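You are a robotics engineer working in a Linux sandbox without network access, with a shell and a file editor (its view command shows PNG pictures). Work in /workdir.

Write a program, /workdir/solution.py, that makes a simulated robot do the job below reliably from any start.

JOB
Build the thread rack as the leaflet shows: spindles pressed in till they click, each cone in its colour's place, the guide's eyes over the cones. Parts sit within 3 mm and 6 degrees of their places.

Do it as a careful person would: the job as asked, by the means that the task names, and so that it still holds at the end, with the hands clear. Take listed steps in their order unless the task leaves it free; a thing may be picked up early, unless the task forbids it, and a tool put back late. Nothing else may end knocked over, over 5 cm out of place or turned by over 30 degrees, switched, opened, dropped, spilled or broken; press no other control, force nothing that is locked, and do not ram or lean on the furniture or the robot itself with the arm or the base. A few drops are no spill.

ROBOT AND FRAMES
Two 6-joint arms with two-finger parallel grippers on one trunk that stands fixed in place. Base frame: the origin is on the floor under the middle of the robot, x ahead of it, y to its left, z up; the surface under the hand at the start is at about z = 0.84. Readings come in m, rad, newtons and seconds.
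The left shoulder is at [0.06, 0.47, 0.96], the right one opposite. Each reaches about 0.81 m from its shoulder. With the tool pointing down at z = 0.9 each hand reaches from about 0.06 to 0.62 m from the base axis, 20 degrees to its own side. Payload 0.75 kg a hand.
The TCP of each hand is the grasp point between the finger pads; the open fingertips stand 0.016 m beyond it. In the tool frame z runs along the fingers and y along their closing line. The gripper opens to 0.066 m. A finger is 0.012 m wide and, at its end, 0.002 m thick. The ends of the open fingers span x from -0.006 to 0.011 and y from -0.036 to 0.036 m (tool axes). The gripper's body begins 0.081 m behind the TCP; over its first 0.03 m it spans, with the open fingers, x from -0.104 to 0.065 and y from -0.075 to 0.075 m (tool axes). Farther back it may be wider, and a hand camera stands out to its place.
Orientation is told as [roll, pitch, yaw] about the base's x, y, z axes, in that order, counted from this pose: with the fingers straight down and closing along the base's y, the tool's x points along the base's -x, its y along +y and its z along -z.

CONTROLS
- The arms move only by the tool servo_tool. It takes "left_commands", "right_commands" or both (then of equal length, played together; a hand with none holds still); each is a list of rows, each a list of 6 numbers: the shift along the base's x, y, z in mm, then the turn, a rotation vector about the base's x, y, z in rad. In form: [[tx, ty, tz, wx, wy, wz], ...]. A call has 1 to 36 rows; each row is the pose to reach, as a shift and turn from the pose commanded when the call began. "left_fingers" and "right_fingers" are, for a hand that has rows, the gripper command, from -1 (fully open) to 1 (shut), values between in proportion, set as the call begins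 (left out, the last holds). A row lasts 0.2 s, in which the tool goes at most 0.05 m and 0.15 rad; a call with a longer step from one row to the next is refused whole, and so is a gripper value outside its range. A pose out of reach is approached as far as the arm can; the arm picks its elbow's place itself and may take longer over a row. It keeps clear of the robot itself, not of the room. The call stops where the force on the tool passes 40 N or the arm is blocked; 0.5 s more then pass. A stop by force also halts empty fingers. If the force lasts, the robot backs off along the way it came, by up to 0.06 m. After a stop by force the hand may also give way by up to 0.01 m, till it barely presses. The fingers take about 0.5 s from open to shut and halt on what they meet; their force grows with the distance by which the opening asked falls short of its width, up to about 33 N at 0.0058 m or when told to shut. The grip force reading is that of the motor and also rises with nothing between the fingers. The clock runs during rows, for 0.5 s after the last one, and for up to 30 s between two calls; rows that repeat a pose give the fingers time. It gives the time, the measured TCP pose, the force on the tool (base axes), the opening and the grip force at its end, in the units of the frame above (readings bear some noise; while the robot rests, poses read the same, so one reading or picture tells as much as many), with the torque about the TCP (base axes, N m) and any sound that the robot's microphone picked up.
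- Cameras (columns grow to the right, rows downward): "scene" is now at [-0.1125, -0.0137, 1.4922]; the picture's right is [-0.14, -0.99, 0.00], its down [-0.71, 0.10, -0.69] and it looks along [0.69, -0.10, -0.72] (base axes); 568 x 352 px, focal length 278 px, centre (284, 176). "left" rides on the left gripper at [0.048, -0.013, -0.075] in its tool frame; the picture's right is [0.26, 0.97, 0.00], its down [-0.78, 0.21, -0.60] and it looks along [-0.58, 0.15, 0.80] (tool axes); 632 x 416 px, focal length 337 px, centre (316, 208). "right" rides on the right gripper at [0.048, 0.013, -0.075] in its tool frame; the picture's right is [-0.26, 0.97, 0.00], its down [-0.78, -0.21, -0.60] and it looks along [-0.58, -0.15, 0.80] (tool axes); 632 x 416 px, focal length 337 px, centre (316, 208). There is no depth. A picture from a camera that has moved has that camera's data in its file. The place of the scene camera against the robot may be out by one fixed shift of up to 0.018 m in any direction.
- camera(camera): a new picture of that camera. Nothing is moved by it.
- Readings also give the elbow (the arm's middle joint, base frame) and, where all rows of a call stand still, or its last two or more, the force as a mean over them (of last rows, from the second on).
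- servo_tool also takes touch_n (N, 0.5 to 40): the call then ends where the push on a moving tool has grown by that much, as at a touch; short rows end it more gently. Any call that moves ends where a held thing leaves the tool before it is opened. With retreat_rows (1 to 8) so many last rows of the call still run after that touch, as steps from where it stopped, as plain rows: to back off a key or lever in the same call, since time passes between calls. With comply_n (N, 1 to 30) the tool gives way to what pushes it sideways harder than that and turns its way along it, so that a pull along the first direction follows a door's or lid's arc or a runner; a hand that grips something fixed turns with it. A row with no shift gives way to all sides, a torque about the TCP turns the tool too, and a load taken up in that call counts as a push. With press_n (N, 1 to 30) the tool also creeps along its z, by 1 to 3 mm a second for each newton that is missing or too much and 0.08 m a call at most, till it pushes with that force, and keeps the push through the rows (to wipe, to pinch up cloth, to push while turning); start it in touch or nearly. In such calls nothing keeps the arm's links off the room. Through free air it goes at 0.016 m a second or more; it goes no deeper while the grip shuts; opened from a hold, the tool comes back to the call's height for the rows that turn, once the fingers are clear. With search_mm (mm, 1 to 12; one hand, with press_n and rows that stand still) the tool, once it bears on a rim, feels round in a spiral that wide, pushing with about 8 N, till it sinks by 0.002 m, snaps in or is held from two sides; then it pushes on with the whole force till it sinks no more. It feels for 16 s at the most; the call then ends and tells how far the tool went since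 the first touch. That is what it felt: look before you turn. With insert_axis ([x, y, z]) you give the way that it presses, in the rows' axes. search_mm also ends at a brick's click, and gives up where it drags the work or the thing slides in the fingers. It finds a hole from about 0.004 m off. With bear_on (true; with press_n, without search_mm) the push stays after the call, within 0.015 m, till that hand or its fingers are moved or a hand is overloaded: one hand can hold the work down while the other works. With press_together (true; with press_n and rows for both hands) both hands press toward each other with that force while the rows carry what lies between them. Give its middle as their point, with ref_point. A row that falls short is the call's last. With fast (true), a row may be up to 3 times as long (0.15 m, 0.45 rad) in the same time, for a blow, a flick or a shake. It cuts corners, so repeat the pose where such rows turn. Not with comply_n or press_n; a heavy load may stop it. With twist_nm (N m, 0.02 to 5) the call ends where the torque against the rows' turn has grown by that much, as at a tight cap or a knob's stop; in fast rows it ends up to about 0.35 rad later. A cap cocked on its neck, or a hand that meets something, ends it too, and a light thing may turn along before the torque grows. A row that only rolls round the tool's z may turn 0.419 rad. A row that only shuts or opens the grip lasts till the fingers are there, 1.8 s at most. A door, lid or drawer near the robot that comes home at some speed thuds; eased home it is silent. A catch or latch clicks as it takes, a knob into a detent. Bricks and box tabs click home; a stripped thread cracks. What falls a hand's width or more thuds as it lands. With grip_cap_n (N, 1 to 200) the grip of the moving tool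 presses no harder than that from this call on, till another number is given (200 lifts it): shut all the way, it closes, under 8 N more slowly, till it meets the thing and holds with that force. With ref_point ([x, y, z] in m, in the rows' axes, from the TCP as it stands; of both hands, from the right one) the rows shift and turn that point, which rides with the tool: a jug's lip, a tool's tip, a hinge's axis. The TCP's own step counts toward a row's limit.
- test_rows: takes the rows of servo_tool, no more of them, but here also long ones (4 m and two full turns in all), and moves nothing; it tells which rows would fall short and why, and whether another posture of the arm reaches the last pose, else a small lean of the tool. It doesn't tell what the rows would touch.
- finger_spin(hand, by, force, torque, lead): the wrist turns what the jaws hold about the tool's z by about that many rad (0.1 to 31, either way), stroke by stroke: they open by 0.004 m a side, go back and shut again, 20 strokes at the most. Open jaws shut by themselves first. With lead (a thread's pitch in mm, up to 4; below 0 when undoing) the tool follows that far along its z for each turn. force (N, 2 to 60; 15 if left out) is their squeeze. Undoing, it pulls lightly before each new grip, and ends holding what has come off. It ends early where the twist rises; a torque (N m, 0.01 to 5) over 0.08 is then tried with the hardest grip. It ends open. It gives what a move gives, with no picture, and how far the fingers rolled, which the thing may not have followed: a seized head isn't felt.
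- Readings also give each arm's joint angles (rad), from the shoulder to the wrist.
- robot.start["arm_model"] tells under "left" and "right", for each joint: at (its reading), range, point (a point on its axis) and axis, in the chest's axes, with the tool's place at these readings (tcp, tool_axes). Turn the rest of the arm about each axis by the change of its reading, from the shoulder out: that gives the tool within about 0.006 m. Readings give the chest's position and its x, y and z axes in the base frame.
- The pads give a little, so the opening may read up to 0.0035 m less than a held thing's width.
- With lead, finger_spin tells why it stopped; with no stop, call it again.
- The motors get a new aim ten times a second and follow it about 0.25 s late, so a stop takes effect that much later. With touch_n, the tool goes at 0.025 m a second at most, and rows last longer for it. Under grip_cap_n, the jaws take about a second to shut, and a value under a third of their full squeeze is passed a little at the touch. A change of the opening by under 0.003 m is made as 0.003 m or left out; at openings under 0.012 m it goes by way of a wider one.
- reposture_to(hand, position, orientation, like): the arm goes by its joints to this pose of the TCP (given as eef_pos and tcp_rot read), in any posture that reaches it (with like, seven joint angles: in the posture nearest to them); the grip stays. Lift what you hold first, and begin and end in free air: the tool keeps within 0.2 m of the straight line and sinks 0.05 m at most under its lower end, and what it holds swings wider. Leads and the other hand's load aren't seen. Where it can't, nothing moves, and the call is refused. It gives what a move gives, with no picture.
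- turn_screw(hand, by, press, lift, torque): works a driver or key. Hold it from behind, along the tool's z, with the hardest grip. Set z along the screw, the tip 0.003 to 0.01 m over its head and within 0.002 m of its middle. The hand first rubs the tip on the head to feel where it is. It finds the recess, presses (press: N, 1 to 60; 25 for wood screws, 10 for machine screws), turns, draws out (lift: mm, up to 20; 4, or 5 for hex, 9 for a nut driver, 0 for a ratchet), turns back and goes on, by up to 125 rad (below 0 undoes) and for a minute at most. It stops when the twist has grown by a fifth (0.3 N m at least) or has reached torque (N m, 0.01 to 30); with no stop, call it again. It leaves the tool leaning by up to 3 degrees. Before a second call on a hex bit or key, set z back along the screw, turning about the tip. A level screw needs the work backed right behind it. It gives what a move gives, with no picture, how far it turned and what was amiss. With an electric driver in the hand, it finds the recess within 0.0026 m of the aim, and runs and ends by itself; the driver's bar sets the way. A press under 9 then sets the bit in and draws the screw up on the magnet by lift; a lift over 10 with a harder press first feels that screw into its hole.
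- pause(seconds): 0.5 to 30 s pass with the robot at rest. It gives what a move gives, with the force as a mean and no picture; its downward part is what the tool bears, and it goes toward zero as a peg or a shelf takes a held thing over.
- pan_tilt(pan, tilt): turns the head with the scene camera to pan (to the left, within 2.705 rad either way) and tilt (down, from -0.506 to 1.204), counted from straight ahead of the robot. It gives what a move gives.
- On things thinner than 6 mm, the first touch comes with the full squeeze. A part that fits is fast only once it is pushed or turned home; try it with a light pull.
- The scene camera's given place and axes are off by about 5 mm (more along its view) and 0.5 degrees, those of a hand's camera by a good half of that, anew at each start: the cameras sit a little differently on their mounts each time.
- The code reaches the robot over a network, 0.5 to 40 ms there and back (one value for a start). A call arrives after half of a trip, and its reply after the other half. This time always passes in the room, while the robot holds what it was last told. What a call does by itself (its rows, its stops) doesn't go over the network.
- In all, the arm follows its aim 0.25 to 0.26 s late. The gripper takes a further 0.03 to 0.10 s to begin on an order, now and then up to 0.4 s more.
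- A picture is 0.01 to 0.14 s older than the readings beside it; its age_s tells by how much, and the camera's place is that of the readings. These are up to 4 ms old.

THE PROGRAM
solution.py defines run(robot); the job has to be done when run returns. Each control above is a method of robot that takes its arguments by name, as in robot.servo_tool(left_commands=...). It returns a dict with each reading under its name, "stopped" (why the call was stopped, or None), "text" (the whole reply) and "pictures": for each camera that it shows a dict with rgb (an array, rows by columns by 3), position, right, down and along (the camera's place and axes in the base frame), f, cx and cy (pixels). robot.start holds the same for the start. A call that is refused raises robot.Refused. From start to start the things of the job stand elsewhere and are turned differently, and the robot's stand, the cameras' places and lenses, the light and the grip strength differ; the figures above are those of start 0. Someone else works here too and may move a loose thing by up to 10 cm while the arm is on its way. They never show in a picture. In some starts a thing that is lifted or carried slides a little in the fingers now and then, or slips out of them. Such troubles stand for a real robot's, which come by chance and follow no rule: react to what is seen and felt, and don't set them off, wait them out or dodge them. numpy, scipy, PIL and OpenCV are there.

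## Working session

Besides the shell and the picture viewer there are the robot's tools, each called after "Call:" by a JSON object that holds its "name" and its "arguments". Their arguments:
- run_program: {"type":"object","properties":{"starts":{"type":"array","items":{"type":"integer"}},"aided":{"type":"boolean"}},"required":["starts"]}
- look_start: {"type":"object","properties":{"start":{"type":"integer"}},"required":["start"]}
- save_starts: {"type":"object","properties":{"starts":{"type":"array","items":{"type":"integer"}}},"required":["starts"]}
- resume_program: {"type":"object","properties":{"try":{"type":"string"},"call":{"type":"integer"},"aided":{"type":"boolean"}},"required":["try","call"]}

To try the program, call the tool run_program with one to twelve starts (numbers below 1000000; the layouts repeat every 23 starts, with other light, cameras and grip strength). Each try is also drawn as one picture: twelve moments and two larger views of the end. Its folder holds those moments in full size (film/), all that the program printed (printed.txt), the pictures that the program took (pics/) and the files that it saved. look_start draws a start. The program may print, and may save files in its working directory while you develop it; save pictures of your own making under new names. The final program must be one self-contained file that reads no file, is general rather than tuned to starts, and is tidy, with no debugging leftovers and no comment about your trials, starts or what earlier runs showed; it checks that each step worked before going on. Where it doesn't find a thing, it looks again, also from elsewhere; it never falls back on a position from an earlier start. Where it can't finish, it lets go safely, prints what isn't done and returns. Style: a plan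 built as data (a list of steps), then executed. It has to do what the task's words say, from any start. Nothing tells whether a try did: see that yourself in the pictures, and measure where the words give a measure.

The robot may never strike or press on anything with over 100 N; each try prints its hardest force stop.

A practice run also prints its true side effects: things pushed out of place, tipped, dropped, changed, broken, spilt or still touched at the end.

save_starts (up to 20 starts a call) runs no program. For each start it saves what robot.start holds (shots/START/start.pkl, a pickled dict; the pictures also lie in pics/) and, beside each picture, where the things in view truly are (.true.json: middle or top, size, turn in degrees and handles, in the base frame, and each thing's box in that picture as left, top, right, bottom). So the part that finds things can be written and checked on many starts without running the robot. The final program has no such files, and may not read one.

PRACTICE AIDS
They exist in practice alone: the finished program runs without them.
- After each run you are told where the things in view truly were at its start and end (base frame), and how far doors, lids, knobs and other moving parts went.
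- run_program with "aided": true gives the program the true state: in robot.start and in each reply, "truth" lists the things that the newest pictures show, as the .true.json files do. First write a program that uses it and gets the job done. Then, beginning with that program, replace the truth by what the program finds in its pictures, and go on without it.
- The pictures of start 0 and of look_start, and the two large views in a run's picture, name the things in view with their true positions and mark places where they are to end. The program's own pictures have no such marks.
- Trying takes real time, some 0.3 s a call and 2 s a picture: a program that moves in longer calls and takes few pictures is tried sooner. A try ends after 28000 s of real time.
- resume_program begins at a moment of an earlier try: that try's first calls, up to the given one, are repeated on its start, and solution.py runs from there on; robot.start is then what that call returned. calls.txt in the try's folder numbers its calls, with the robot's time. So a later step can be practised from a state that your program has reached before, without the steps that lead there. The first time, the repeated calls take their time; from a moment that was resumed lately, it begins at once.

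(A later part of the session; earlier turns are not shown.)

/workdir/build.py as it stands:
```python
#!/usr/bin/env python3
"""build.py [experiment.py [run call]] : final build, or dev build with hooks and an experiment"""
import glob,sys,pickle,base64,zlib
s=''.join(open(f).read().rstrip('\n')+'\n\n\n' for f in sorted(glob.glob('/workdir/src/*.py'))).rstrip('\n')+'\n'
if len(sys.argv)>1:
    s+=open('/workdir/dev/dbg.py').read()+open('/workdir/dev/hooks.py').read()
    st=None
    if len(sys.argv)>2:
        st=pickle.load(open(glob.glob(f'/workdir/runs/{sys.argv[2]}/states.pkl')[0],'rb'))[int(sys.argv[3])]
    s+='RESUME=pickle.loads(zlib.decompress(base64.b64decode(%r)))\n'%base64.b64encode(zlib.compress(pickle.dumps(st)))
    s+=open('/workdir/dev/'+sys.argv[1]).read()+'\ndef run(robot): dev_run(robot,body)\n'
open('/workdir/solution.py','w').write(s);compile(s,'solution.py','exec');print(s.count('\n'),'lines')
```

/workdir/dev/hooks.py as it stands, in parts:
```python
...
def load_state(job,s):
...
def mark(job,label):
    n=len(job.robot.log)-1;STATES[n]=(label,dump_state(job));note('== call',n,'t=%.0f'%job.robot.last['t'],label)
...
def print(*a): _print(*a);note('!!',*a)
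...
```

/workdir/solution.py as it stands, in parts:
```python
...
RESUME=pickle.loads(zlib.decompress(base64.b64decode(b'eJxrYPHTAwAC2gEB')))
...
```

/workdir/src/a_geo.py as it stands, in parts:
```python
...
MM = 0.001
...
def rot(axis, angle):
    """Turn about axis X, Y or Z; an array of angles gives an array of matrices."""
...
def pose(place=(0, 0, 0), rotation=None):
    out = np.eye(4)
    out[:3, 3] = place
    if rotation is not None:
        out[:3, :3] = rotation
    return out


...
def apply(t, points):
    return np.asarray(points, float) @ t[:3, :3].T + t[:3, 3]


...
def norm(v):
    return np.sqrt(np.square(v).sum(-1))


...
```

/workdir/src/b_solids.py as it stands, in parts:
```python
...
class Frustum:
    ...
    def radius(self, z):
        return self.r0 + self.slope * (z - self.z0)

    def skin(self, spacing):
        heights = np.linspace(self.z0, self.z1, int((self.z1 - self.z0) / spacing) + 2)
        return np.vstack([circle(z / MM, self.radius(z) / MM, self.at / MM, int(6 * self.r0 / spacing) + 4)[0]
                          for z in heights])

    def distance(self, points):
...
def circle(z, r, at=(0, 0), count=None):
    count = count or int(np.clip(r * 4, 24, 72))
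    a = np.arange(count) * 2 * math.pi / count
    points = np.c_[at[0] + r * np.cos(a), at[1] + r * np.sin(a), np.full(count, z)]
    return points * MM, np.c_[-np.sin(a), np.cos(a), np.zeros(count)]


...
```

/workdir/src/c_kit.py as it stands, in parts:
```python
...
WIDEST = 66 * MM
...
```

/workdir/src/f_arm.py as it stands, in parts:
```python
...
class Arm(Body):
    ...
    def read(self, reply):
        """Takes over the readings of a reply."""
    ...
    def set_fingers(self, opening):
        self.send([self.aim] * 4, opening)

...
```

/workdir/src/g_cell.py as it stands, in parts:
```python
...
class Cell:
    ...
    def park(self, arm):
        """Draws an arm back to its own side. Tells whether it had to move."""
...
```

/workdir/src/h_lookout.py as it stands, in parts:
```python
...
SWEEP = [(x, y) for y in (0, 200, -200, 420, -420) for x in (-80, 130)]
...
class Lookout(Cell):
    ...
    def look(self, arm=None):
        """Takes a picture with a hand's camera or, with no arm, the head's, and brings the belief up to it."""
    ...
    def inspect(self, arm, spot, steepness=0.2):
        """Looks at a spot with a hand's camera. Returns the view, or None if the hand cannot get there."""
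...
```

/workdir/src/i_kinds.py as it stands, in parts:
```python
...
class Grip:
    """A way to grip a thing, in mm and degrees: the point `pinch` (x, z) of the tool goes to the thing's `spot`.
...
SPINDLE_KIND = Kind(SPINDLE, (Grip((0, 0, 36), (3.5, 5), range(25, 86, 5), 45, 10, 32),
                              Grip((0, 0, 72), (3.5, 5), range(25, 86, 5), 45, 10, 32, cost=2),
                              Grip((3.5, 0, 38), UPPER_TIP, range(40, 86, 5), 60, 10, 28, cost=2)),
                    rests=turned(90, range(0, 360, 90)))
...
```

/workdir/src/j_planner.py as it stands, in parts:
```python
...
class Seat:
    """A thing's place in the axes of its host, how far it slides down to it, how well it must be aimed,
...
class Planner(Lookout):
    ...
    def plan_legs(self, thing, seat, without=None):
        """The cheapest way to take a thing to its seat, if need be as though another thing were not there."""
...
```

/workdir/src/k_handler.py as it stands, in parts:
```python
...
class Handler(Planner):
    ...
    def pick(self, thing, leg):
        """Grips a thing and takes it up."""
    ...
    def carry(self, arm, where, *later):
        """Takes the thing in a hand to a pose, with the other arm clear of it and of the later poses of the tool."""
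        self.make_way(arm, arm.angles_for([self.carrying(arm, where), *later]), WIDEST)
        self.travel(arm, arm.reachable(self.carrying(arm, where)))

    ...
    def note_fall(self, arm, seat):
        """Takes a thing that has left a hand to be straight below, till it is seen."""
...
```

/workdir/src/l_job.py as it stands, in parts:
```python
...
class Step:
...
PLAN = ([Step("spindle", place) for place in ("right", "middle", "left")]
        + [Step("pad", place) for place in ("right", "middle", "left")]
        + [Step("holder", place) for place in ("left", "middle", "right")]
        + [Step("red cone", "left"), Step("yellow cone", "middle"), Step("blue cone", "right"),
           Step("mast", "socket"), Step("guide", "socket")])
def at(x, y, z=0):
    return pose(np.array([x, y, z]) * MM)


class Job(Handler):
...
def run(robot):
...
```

```bash
cd /workdir && grep -v 'step ' runs/025_start29/detail.txt | awk '/== call.*pad right/{f=1} f' | cut -c1-230 | head -50
```

```text
== call 213 t=378 pad right [ 0.  -0.3 -0.1]
#214 look head 6.3s boa93/117 bas89/156[0 -2 0] red94/13[0 -2 0] yel80/104[-1 -1 1] blu85/104[-1 -2 0] pad93/49[0 -1 1] pad85/63[0 -1 0] hol91/44[0 -2 0] spi91/29[0 -2 0] spi84/29[0 -2 0] gui91/151[0 -2 0] mas93/18[1 -2 0] LOST: p
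  > plan_legs #214 4.5s pad L25/5(0.7)+R30/5(1.6)
#218 look left 1.0s boa96/47 pad80/109[1 -1 0] mas96/20[2 -1 -1] fin90/78 fin92/75 LOST: pad
#220 look left 1.1s boa97/27 pad69/111[1 -1 0] fin87/78 fin92/75 LOST: pad
  > grasp #225 23.5s True pad w 52.4 F 32
#229 look left 1.3s boa98/22 pad65/95[1 -1 -1] mas85/17[2 -1 -1] fin88/66 fin82/66 LOST: pad
  > plan_legs #229 3.2s pad L26/5(0.4)+R30/5(1.6)
#231 look left 1.2s bas86/19[0 -2 0] pad67/95[0 -1 -1] gui67/35[0 -2 0] fin93/66 fin93/67 LOST: pad
#236 look left 1.5s boa99/17 bas95/82[0 -2 0] pad31/72[0 -2 -19] gui71/118[0 -2 0] fin92/78 fin94/75 LOST: pad pad
  > set_down #236 19.7s 
#240 look head 1.5s boa93/168 bas87/195 red87/92[0 -2 0] yel79/111[-1 -1 1] blu84/105[-1 -2 0] pad93/49[0 -1 1] pad52/47[0 -2 -20] hol91/38[0 -2 0] hol91/38[0 -2 0] hol94/39[0 -2 0] spi91/29[0 -2 0] spi85/29[0 -2 0] spi91/27[0 -2 
  > search #240 10.3s 
  > plan_legs #240 0.6s pad R25/5(1.7)
#245 look right 1.3s boa97/23 pad18/72[0 -2 -20] gui60/42[0 -2 0] fin82/72 fin89/78 LOST: pad pad
  > grasp #246 15.8s False pad w 66.0 F 0
#248 look head 1.7s boa93/169 bas87/195 red88/92[0 -2 0] yel80/111[-1 -1 1] blu82/105[-1 -2 0] pad94/49[0 -1 1] pad53/46[-1 -3 -20] hol91/38[0 -2 0] hol91/38[0 -2 0] hol94/37[0 -2 0] spi89/29[0 -2 0] spi85/29[0 -2 0] spi91/27[0 -2
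  > search #248 6.2s 
  > plan_legs #248 0.5s pad R25/5(1.7)
#250 look right 1.5s boa88/23 pad18/72[-1 -3 -20] gui66/43[0 -2 0] fin84/72 fin91/78 LOST: pad pad
  > grasp #251 8.1s False pad w 66.0 F 0
#253 look head 1.5s boa93/169 bas87/195 red88/92[0 -2 0] yel80/111[-1 -1 1] blu84/106[-1 -2 0] pad94/49[0 -1 1] pad54/49[-1 -3 -20] hol91/38[0 -2 0] hol91/38[0 -2 0] hol95/36[0 -2 0] spi88/30[0 -2 0] spi85/29[0 -2 0] spi91/27[0 -2
  > search #253 5.7s 
  > plan_legs #253 0.6s pad R25/5(1.7)
#255 look right 1.3s boa97/20 pad16/72[-1 -3 -20] gui70/49[0 -2 0] fin89/72 fin91/78 LOST: pad pad
  > grasp #256 7.7s False pad w 66.0 F 0
#258 look head 1.5s boa93/169 bas87/195 red89/92[0 -2 0] yel81/110[-1 -1 1] blu84/108[0 -2 0] pad94/49[0 -1 1] pad56/50[-1 -3 -20] hol92/38[0 -2 0] hol92/38[0 -2 0] hol94/35[0 -2 0] spi89/30[0 -2 0] spi85/29[0 -2 0] spi89/27[0 -2 
  > search #258 5.7s 
  > plan_legs #258 0.6s pad R25/5(1.7)
#260 look right 1.3s boa94/20 pad16/72[-1 -3 -20] gui69/48[0 -2 0] fin86/72 fin89/78 LOST: pad pad
  > grasp #261 8.1s False pad w 66.0 F 0
#263 look head 1.3s boa93/168 bas87/195 red88/90[0 -2 0] yel81/110[-1 -1 1] blu85/108[0 -2 0] pad94/49[0 -1 1] pad55/48[-2 -3 -20] hol91/38[0 -2 0] hol91/38[0 -2 0] hol96/35[0 -2 0] spi89/30[0 -2 0] spi85/29[0 -2 0] spi90/28[0 -2 
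  > search #263 5.5s 
  > plan_legs #263 0.6s pad R25/5(1.7)
#265 look right 1.3s boa93/20 pad13/72[-2 -3 -20] gui68/47[0 -2 0] fin91/72 fin90/78 LOST: pad pad
  > grasp #266 7.4s False pad w 66.0 F 0
#268 look head 1.4s boa93/168 bas87/195 red89/90[0 -2 0] yel81/111[-1 -1 1] blu86/105[0 -2 0] pad94/49[0 -1 1] pad54/47[-3 -4 -20] hol91/38[0 -2 0] hol91/38[0 -2 0] hol94/35[0 -2 0] spi88/30[0 -2 0] spi85/29[0 -2 0] spi91/28[0 -2 
  > search #268 5.8s 
  > plan_legs #268 0.6s pad R25/5(1.7)
#270 look right 1.3s boa98/20 pad10/72[-3 -4 -20] gui67/49[0 -2 0] fin92/72 fin92/78 LOST: pad pad
  > grasp #271 7.1s False pad w 66.0 F 0
#273 look head 1.3s boa94/168 bas87/195 red88/90[0 -2 0] yel81/111[-1 -1 1] blu84/105[0 -2 0] pad94/49[0 -1 1] pad57/47[-3 -3 -20] hol91/38[0 -2 0] hol91/38[0 -2 0] hol95/34[0 -2 0] spi90/30[0 -2 0] spi85/29[0 -2 0] spi91/28[0 -2 
  > search #273 5.3s 
  > plan_legs #273 0.6s pad R25/5(1.7)
#275 look right 1.2s boa93/20 pad10/72[-3 -3 -20] gui65/48[0 -2 0] fin91/72 fin88/78 LOST: pad pad
  > grasp #276 7.0s False pad w 66.0 F 0
#278 look head 1.4s boa94/168 bas87/195 red89/90[0 -2 0] yel82/110[-1 -1 1] blu84/106[0 -2 0] pad94/49[0 -1 1] pad55/51[-3 -3 -20] hol91/38[0 -2 0] hol91/38[0 -2 0] hol95/34[0 -2 0] spi91/30[0 -2 0] spi85/29[0 -2 0] spi92/29[0 -2 
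  > search #278 5.5s 
  > plan_legs #278 0.6s pad R25/5(1.7)
#280 look right 1.3s boa93/20 pad10/72[-3 -3 -20] gui68/49[0 -2 0] fin91/72 fin91/78 LOST: pad pad
```

```bash
cd /workdir && grep -v 'step ' runs/025_start33/detail.txt | awk '/== call.*pad middle/{f=1} f' | cut -c1-230 | head -36
```

```text
== call 340 t=544 pad middle [-0.2 -0.  -0.3]
#341 look head 1.6s boa96/89 bas97/18[-4 1 0] red83/39[-4 0 0] pad86/42[13  4 -19] hol96/47[-4 1 0] gui91/66[-4 0 0] mas88/25[-4 1 1] 
  > plan_legs #341 0.5s pad L35/5(1.7)
#347 look left 2.1s bas87/25[-4 1 0] pad5/92[13  4 -19] gui79/213[-4 0 0] fin93/78 fin98/78 LOST: pad
  > grasp #348 20.9s False pad w 65.6 F 0
#351 look head 1.4s boa94/182 bas89/182 red84/90[-4 0 0] yel83/109[-4 2 0] blu87/100[-4 0 0] pad86/43[13  4 -19] pad92/49[-4 1 1] pad92/49[-4 1 1] hol94/47[-4 1 0] hol95/42[-4 0 0] hol84/42[-4 0 0] spi89/31[-4 1 1] spi85/30[-4 1 1
  > search #351 6.7s 
  > plan_legs #351 0.7s pad L40/5(1.8)
#354 look left 1.5s bas92/27[-4 1 0] pad5/96[13  4 -19] gui84/200[-4 0 0] fin95/78 fin98/78 LOST: pad
  > grasp #355 8.1s False pad w 65.6 F 0
#358 look head 1.5s boa94/182 bas89/180 red85/89[-4 0 0] yel82/107[-4 2 0] blu86/100[-4 0 0] pad86/42[13  4 -19] pad93/49[-4 1 1] pad93/48[-4 1 1] hol95/47[-4 1 0] hol94/42[-4 0 0] hol85/42[-4 0 0] spi88/30[-4 1 1] spi85/29[-4 1 1
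  > search #358 6.4s 
  > plan_legs #358 0.6s pad L40/5(1.8)
#361 look left 1.5s bas95/25[-4 1 0] pad5/92[13  4 -19] gui83/201[-4 0 0] fin95/78 fin98/78 LOST: pad
  > grasp #362 7.6s False pad w 65.6 F 0
#365 look head 1.8s boa94/181 bas89/179 red86/89[-4 0 0] yel84/106[-4 1 0] blu88/100[-4 0 0] pad89/41[13  4 -19] pad92/48[-4 1 1] pad93/48[-4 1 1] hol96/47[-3 0 0] hol93/42[-4 0 0] hol84/41[-4 0 0] spi89/30[-4 1 1] spi84/29[-4 1 1
  > search #365 6.5s 
  > plan_legs #365 0.6s pad L40/5(1.7)
#368 look left 1.5s bas96/28[-4 1 0] pad6/90[13  4 -19] gui82/199[-4 0 0] fin95/78 fin98/78 LOST: pad
  > grasp #369 7.9s False pad w 65.6 F 0
#372 look head 1.5s boa94/181 bas89/180 red87/88[-4 0 0] yel84/106[-4 1 0] blu88/100[-4 0 0] pad89/40[13  4 -19] pad92/48[-4 1 1] pad93/48[-4 1 1] hol96/47[-3 0 0] hol94/42[-4 0 0] hol80/41[-4 0 0] spi89/30[-4 1 1] spi84/29[-4 1 0
  > search #372 6.1s 
  > plan_legs #372 0.6s pad L40/5(1.7)
#375 look left 1.5s bas95/25[-4 1 0] pad5/89[13  4 -19] gui81/214[-4 0 0] fin93/78 fin98/78 LOST: pad
  > grasp #376 7.7s False pad w 65.6 F 0
#379 look head 1.5s boa94/181 bas89/178 red83/89[-4 0 0] yel83/106[-4 1 0] blu89/100[-4 0 0] pad89/39[13  4 -19] pad92/48[-4 1 1] pad91/48[-3 1 1] hol94/46[-3 0 0] hol93/42[-4 0 0] hol83/41[-4 0 0] spi89/30[-4 0 1] spi84/29[-4 1 0
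  > search #379 6.4s 
  > plan_legs #379 0.5s pad L40/5(1.8)
#382 look left 1.7s bas96/26[-4 1 0] pad5/90[13  4 -19] gui82/209[-4 0 0] fin96/78 fin98/78 LOST: pad
  > grasp #383 8.8s False pad w 65.6 F 0
#386 look head 1.6s boa94/181 bas89/178 red84/90[-4 0 0] yel83/108[-4 1 0] blu87/99[-4 0 0] pad89/40[13  4 -19] pad93/48[-4 1 1] pad92/49[-3 1 1] hol95/46[-3 0 0] hol95/42[-4 0 0] hol85/41[-4 0 0] spi89/30[-4 0 1] spi84/29[-4 0 0]
  > search #386 6.4s 
  > plan_legs #386 0.6s pad L35/5(1.8)
#389 look left 1.4s pad4/91[13  4 -19] gui87/168[-4 0 0] fin97/78 fin97/78 LOST: pad
  > grasp #390 8.9s False pad w 65.6 F 0
#393 look head 1.8s boa94/181 bas89/178 red84/90[-4 0 0] yel85/108[-4 1 0] blu87/99[-4 0 0] pad91/38[13  4 -19] pad93/48[-4 1 1] pad92/49[-3 1 1] hol96/46[-3 0 0] hol95/42[-3 0 0] hol81/41[-4 0 0] spi89/30[-4 0 1] spi85/29[-4 0 0]
```

```bash
cd /workdir && cat > ov.py <<'E'
#!/usr/bin/env python3
"""ov.py run... : one line per plan step"""
import sys,re,glob
for d in [d for a in sys.argv[1:] for d in sorted(glob.glob(f'/workdir/runs/{a}*'))]:
    print('##',d.split('/')[-1]);cur=[];last=0;pushes=[];n=0
    for l in open(d+'/detail.txt'):
        l=l.strip()
        if l.startswith('> plan_legs'): plan=l.split()[-1]
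        elif l.startswith('> grasp'): w=l.split();cur.append(re.sub(r'\(.*?\)','',plan).split('+')[0]+('' if w[4]=='True' else '?moved'))
        elif l.startswith('> watch') and 'None' in l: cur.append('noWatch')
        elif l.startswith('> push'): pushes.append(l.split()[4]+('s' if 'snap' in l else ''))
        elif l.startswith('> refit'): cur.append('rf'+l.split()[-1][1:])
        elif l.startswith('> enter'): pass
        elif l.startswith('> '): cur.append(l.split()[1][:6])
        elif l.startswith('!!'): cur.append('['+l.split(':',1)[-1].strip()[:70]+']')
        elif l.startswith('#') and ' look ' not in l:
            if 'snap' not in l: cur.append('{'+l[:5]+l.split('}',1)[-1][:90]+'}')
        elif ' look ' in l: n+=1
        elif l.startswith('== call'):
            w=l.split();c=int(w[2]);print(' %4d %s +%d/%d'%(c,' '.join(w[4:6]),c-last,n),*cur,*[p for p in pushes if 's' in p][:1]);cur=[];last=c;pushes=[];n=0
    if cur: print('  end',' '.join(cur)[:700])
E
chmod +x ov.py; ./ov.py 025
```

```text
## 025_start27
   21 surveyed +21/6
   65 spindle right +44/11 L50/72 watch 8s
  106 spindle middle +41/11 L30/36* watch rf.64 rf.65 14s
  146 spindle left +40/11 L40/36 rf.64 watch 14s
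  195 pad right +49/11 L30/5 watch
  244 pad middle +49/11 L45/5 watch rf.63
  297 pad left +53/11 L35/5 rf.59 watch rf.60
  347 holder left +50/11 L42/21 watch
  398 holder middle +51/11 R48/21 watch
  445 holder right +47/11 R30/21 watch
  500 red cone +55/11 R65/62 watch
  544 yellow cone +44/11 R50/62 watch
  594 blue cone +50/11 R50/62 watch
  644 mast socket +50/11 L85/170 watch
  702 guide socket +58/15 R35/2 R36/2 hand_o watch
  end [!! The thread rack is built.] [!! calls 707 pics 165 t 1072.9 real 1564]
## 025_start29
   21 surveyed +21/6
   68 spindle right +47/11 R60/72 rf.63 watch rf.65 17s
  110 spindle middle +42/11 L45/72 rf.64 noWatch rf.60 14s
  158 spindle left +48/11 L40/36 watch 17s
  213 pad right +55/11 L25/5 watch rf.73 rf.62
  end L25/5 set_do search R25/5?moved search R25/5?moved search R25/5?moved search R25/5?moved search R25/5?moved search R25/5?moved search R25/5?moved search R25/5?moved [the pad could not be fetched] recove search R25/5?moved search R25/5?moved search R25/5?moved search R25/5?moved search [the pad is nowhere to be seen] recove search [the pad is nowhere to be seen] recove search [the pad is nowhere to be seen] recove R35/5?moved search R30/5?moved search R25/5?moved search R35/5?moved search R30/5?moved search R35/5?moved search R25/5?moved search R35/5?moved search R35/5?moved search R30/5?moved [the pad could not be fetched] recove search R35/5?moved search R35/5?moved search R35/5?moved searc
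## 025_start33
   20 surveyed +20/6
   67 spindle right +47/11 R55/72 watch 20s
  127 spindle middle +60/13 L45/72 watch rf.73 17s
  173 spindle left +46/11 L40/36 rf.52 watch rf.60 17s
  221 pad right +48/11 R40/5 rf.68 watch rf.93 rf.71
  340 pad middle +119/24 L25/5 rf.51 rf.52 set_do L25/5 rf.60 rf.58 set_do R40/5?moved R45/5 watch rf.81 rf.67 rf.64
  end L35/5?moved search L40/5?moved search L40/5?moved search L40/5?moved search L40/5?moved search L40/5?moved search L35/5?moved search L35/5?moved search L35/5?moved search L35/5?moved [the pad could not be fetched] recove search L40/5?moved search L40/5?moved search L40/5?moved search L40/5?moved search L35/5?moved search L40/5?moved search L40/5?moved search L40/5?moved search L35/5?moved search L35/5?moved [the pad could not be fetched] recove search L35/5?moved search L35/5?moved search L35/5?moved search L35/5?moved search L35/5?moved search L35/5?moved search L35/5?moved search L35/5?moved search L35/5?moved search L35/5?moved [the pad could not be fetched] recove search L35/5?moved sear
```

```bash
cd /workdir && python3 - <<'E'
def sub(p,a,b):
    s=open(p).read();assert a in s,(p,a);open(p,'w').write(s.replace(a,b))
sub('src/b_solids.py','''        heights = np.linspace(self.z0, self.z1, int((self.z1 - self.z0) / spacing) + 2)
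        return np.vstack([circle(z / MM, self.radius(z) / MM, self.at / MM, int(6 * self.r0 / spacing) + 4)[0]
                          for z in heights])
''','''        rings = [(z, self.radius(z)) for z in np.linspace(self.z0, self.z1, int((self.z1 - self.z0) / spacing) + 2)]
        rings += [(z, r) for z in (self.z0, self.z1) for r in np.arange(0, self.radius(z) - spacing / 2, 1.5 * spacing)]
        return np.vstack([circle(z / MM, r / MM, self.at / MM, int(6 * r / spacing) + 4)[0] for z, r in rings])
''')
sub('src/i_kinds.py','''                              Grip((0, 0, 72), (3.5, 5), range(25, 86, 5), 45, 10, 32, cost=2),
''','''                              Grip((0, 0, 54), (3.5, 5), range(25, 86, 5), 45, 10, 32, cost=0.8),
                              Grip((0, 0, 72), (3.5, 5), range(25, 86, 5), 45, 10, 32, cost=2),
''')
E
cat > dev/x8.py <<'E'
def body(robot):
    j=Job(robot);load_state(j,RESUME[1])
    L,R=j.arms
    def drop(t,step,spot):
        seat=j.seat(step) if step else Seat(j.board,at(-40,100,100),0,1*MM)
        legs=j.plan_legs(t,seat);j.pick(t,legs[0]);arm=legs[0].arm
        j.carry(arm,pose(apply(j.board.pose,np.array(spot)*MM),rot(Y,.15)@t.pose[:3,:3]))
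        arm.set_fingers(WIDEST);robot.pause(seconds=2);j.note_fall(arm,seat);j.park(arm);j.park(arm.partner)
        print(t.name,t.middle*1000)
    drop(j.spindles[0],PLAN[0],(-80,90,50))
    drop(j.spindles[1],PLAN[0],(-120,430,60))
    drop(j.spindles[2],PLAN[0],(60,-40,70))
    drop(j.mast,None,(-60,-190,60))
    drop(j.holders[0],Step('mast','socket'),(-110,-120,120))
    mark(j,'dropped')
    j.look()
    for x,y in SWEEP:
        spot=apply(j.board.pose,np.array([x,y,20])*MM)
        for arm in sorted(j.arms,key=lambda a:norm(spot-a.shoulder)):
            if j.inspect(arm,spot,.3): break
E
./build.py x8.py 025_start29 21
```

```text
2154 lines
```

Call:
{"name": "resume_program", "arguments": {"try": "025_start29", "call": 21, "aided": true}}

```text
start 29: the program ran to its end; ended at 153 s after 38 calls; force stops 0; side effects: ts pin2 is still touched; picture: runs/026_start29/film.png
truly, at the start (base frame, m): cone pad middle [0.33, 0.185, 0.855], turned 132.0 degrees; cone holder middle [0.403, -0.267, 0.869], turned -94.0 degrees; cone pad middle [0.416, 0.251, 0.855], turned -73.0 degrees; cone holder middle [0.296, -0.24, 0.864], turned -165.0 degrees; cone pad middle [0.643, 0.212, 0.844], turned -150.0 degrees; cone holder middle [0.58, -0.3, 0.869], turned 104.0 degrees; cone of thread middle [0.555, -0.37, 0.904], turned -90.0 degrees; cone of thread middle [0.304, -0.523, 0.862], turned 1.0 degrees; cone of thread middle [0.407, -0.442, 0.904], turned 27.0 degrees; square mast middle [0.51, 0.235, 0.951], turned -90.0 degrees; thread guide middle [0.374, -0.09, 0.862], turned -90.0 degrees; spindle middle [0.365, 0.09, 0.896], turned -90.0 degrees; spindle middle [0.46, 0.09, 0.896], turned -90.0 degrees; spindle middle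 [0.555, 0.09, 0.896], turned -90.0 degrees; thread kit board middle [0.46, -0.09, 0.86], turned -90.0 degrees; thread rack base middle [0.525, -0.09, 0.873], turned -90.0 degrees
truly, at the end (base frame, m): cone pad middle [0.33, 0.185, 0.855], turned 132.0 degrees; cone holder middle [0.403, -0.267, 0.869], turned -94.0 degrees; cone pad middle [0.416, 0.251, 0.855], turned -73.0 degrees; cone holder middle [0.296, -0.24, 0.864], turned -165.0 degrees; cone pad middle [0.643, 0.212, 0.844], turned -150.0 degrees; cone holder middle [0.58, -0.3, 0.869], turned 104.0 degrees; cone of thread middle [0.555, -0.37, 0.904], turned -90.0 degrees; cone of thread middle [0.304, -0.523, 0.862], turned 1.0 degrees; square mast middle [0.51, 0.235, 0.951], turned -90.0 degrees; thread guide middle [0.374, -0.09, 0.862], turned -90.0 degrees; spindle middle [0.423, -0.003, 0.87], turned -94.0 degrees; spindle middle [0.458, 0.091, 0.938], turned -90.0 degrees; spindle middle [0.555, 0.09, 0.896], turned -90.0 degrees; thread kit board middle [0.46, -0.09, 0.86], turned -90.0 degrees; thread rack base middle [0.525, -0.09, 0.873], turned -90.0 degrees; leaflet middle [0.761, -0.076, 0.973], turned -88.0 degrees
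spindle [386.5  -1.1 896. ]
Traceback (most recent call last):
  File "solution.py", line 2087, in dev_run
    try: body(L)
         ~~~~^^^
  File "solution.py", line 2143, in body
    drop(j.spindles[1],PLAN[0],(-120,430,60))
    ~~~~^^^^^^^^^^^^^^^^^^^^^^^^^^^^^^^^^^^^^
  File "solution.py", line 2139, in drop
    j.carry(arm,pose(apply(j.board.pose,np.array(spot)*MM),rot(Y,.15)@t.pose[:3,:3]))
    ~~~~~~~^^^^^^^^^^^^^^^^^^^^^^^^^^^^^^^^^^^^^^^^^^^^^^^^^^^^^^^^^^^^^^^^^^^^^^^^^^
  File "solution.py", line 1737, in carry
    self.travel(arm, arm.reachable(self.carrying(arm, where)))
                     ~~~~~~~~~~~~~^^^^^^^^^^^^^^^^^^^^^^^^^^^
  File "solution.py", line 896, in reachable
    raise Trouble(f"the {self.name} arm does not reach")
<run_path>.Trouble: the right arm does not reach

calls 39 pics 6 t 153.2 real 102
```

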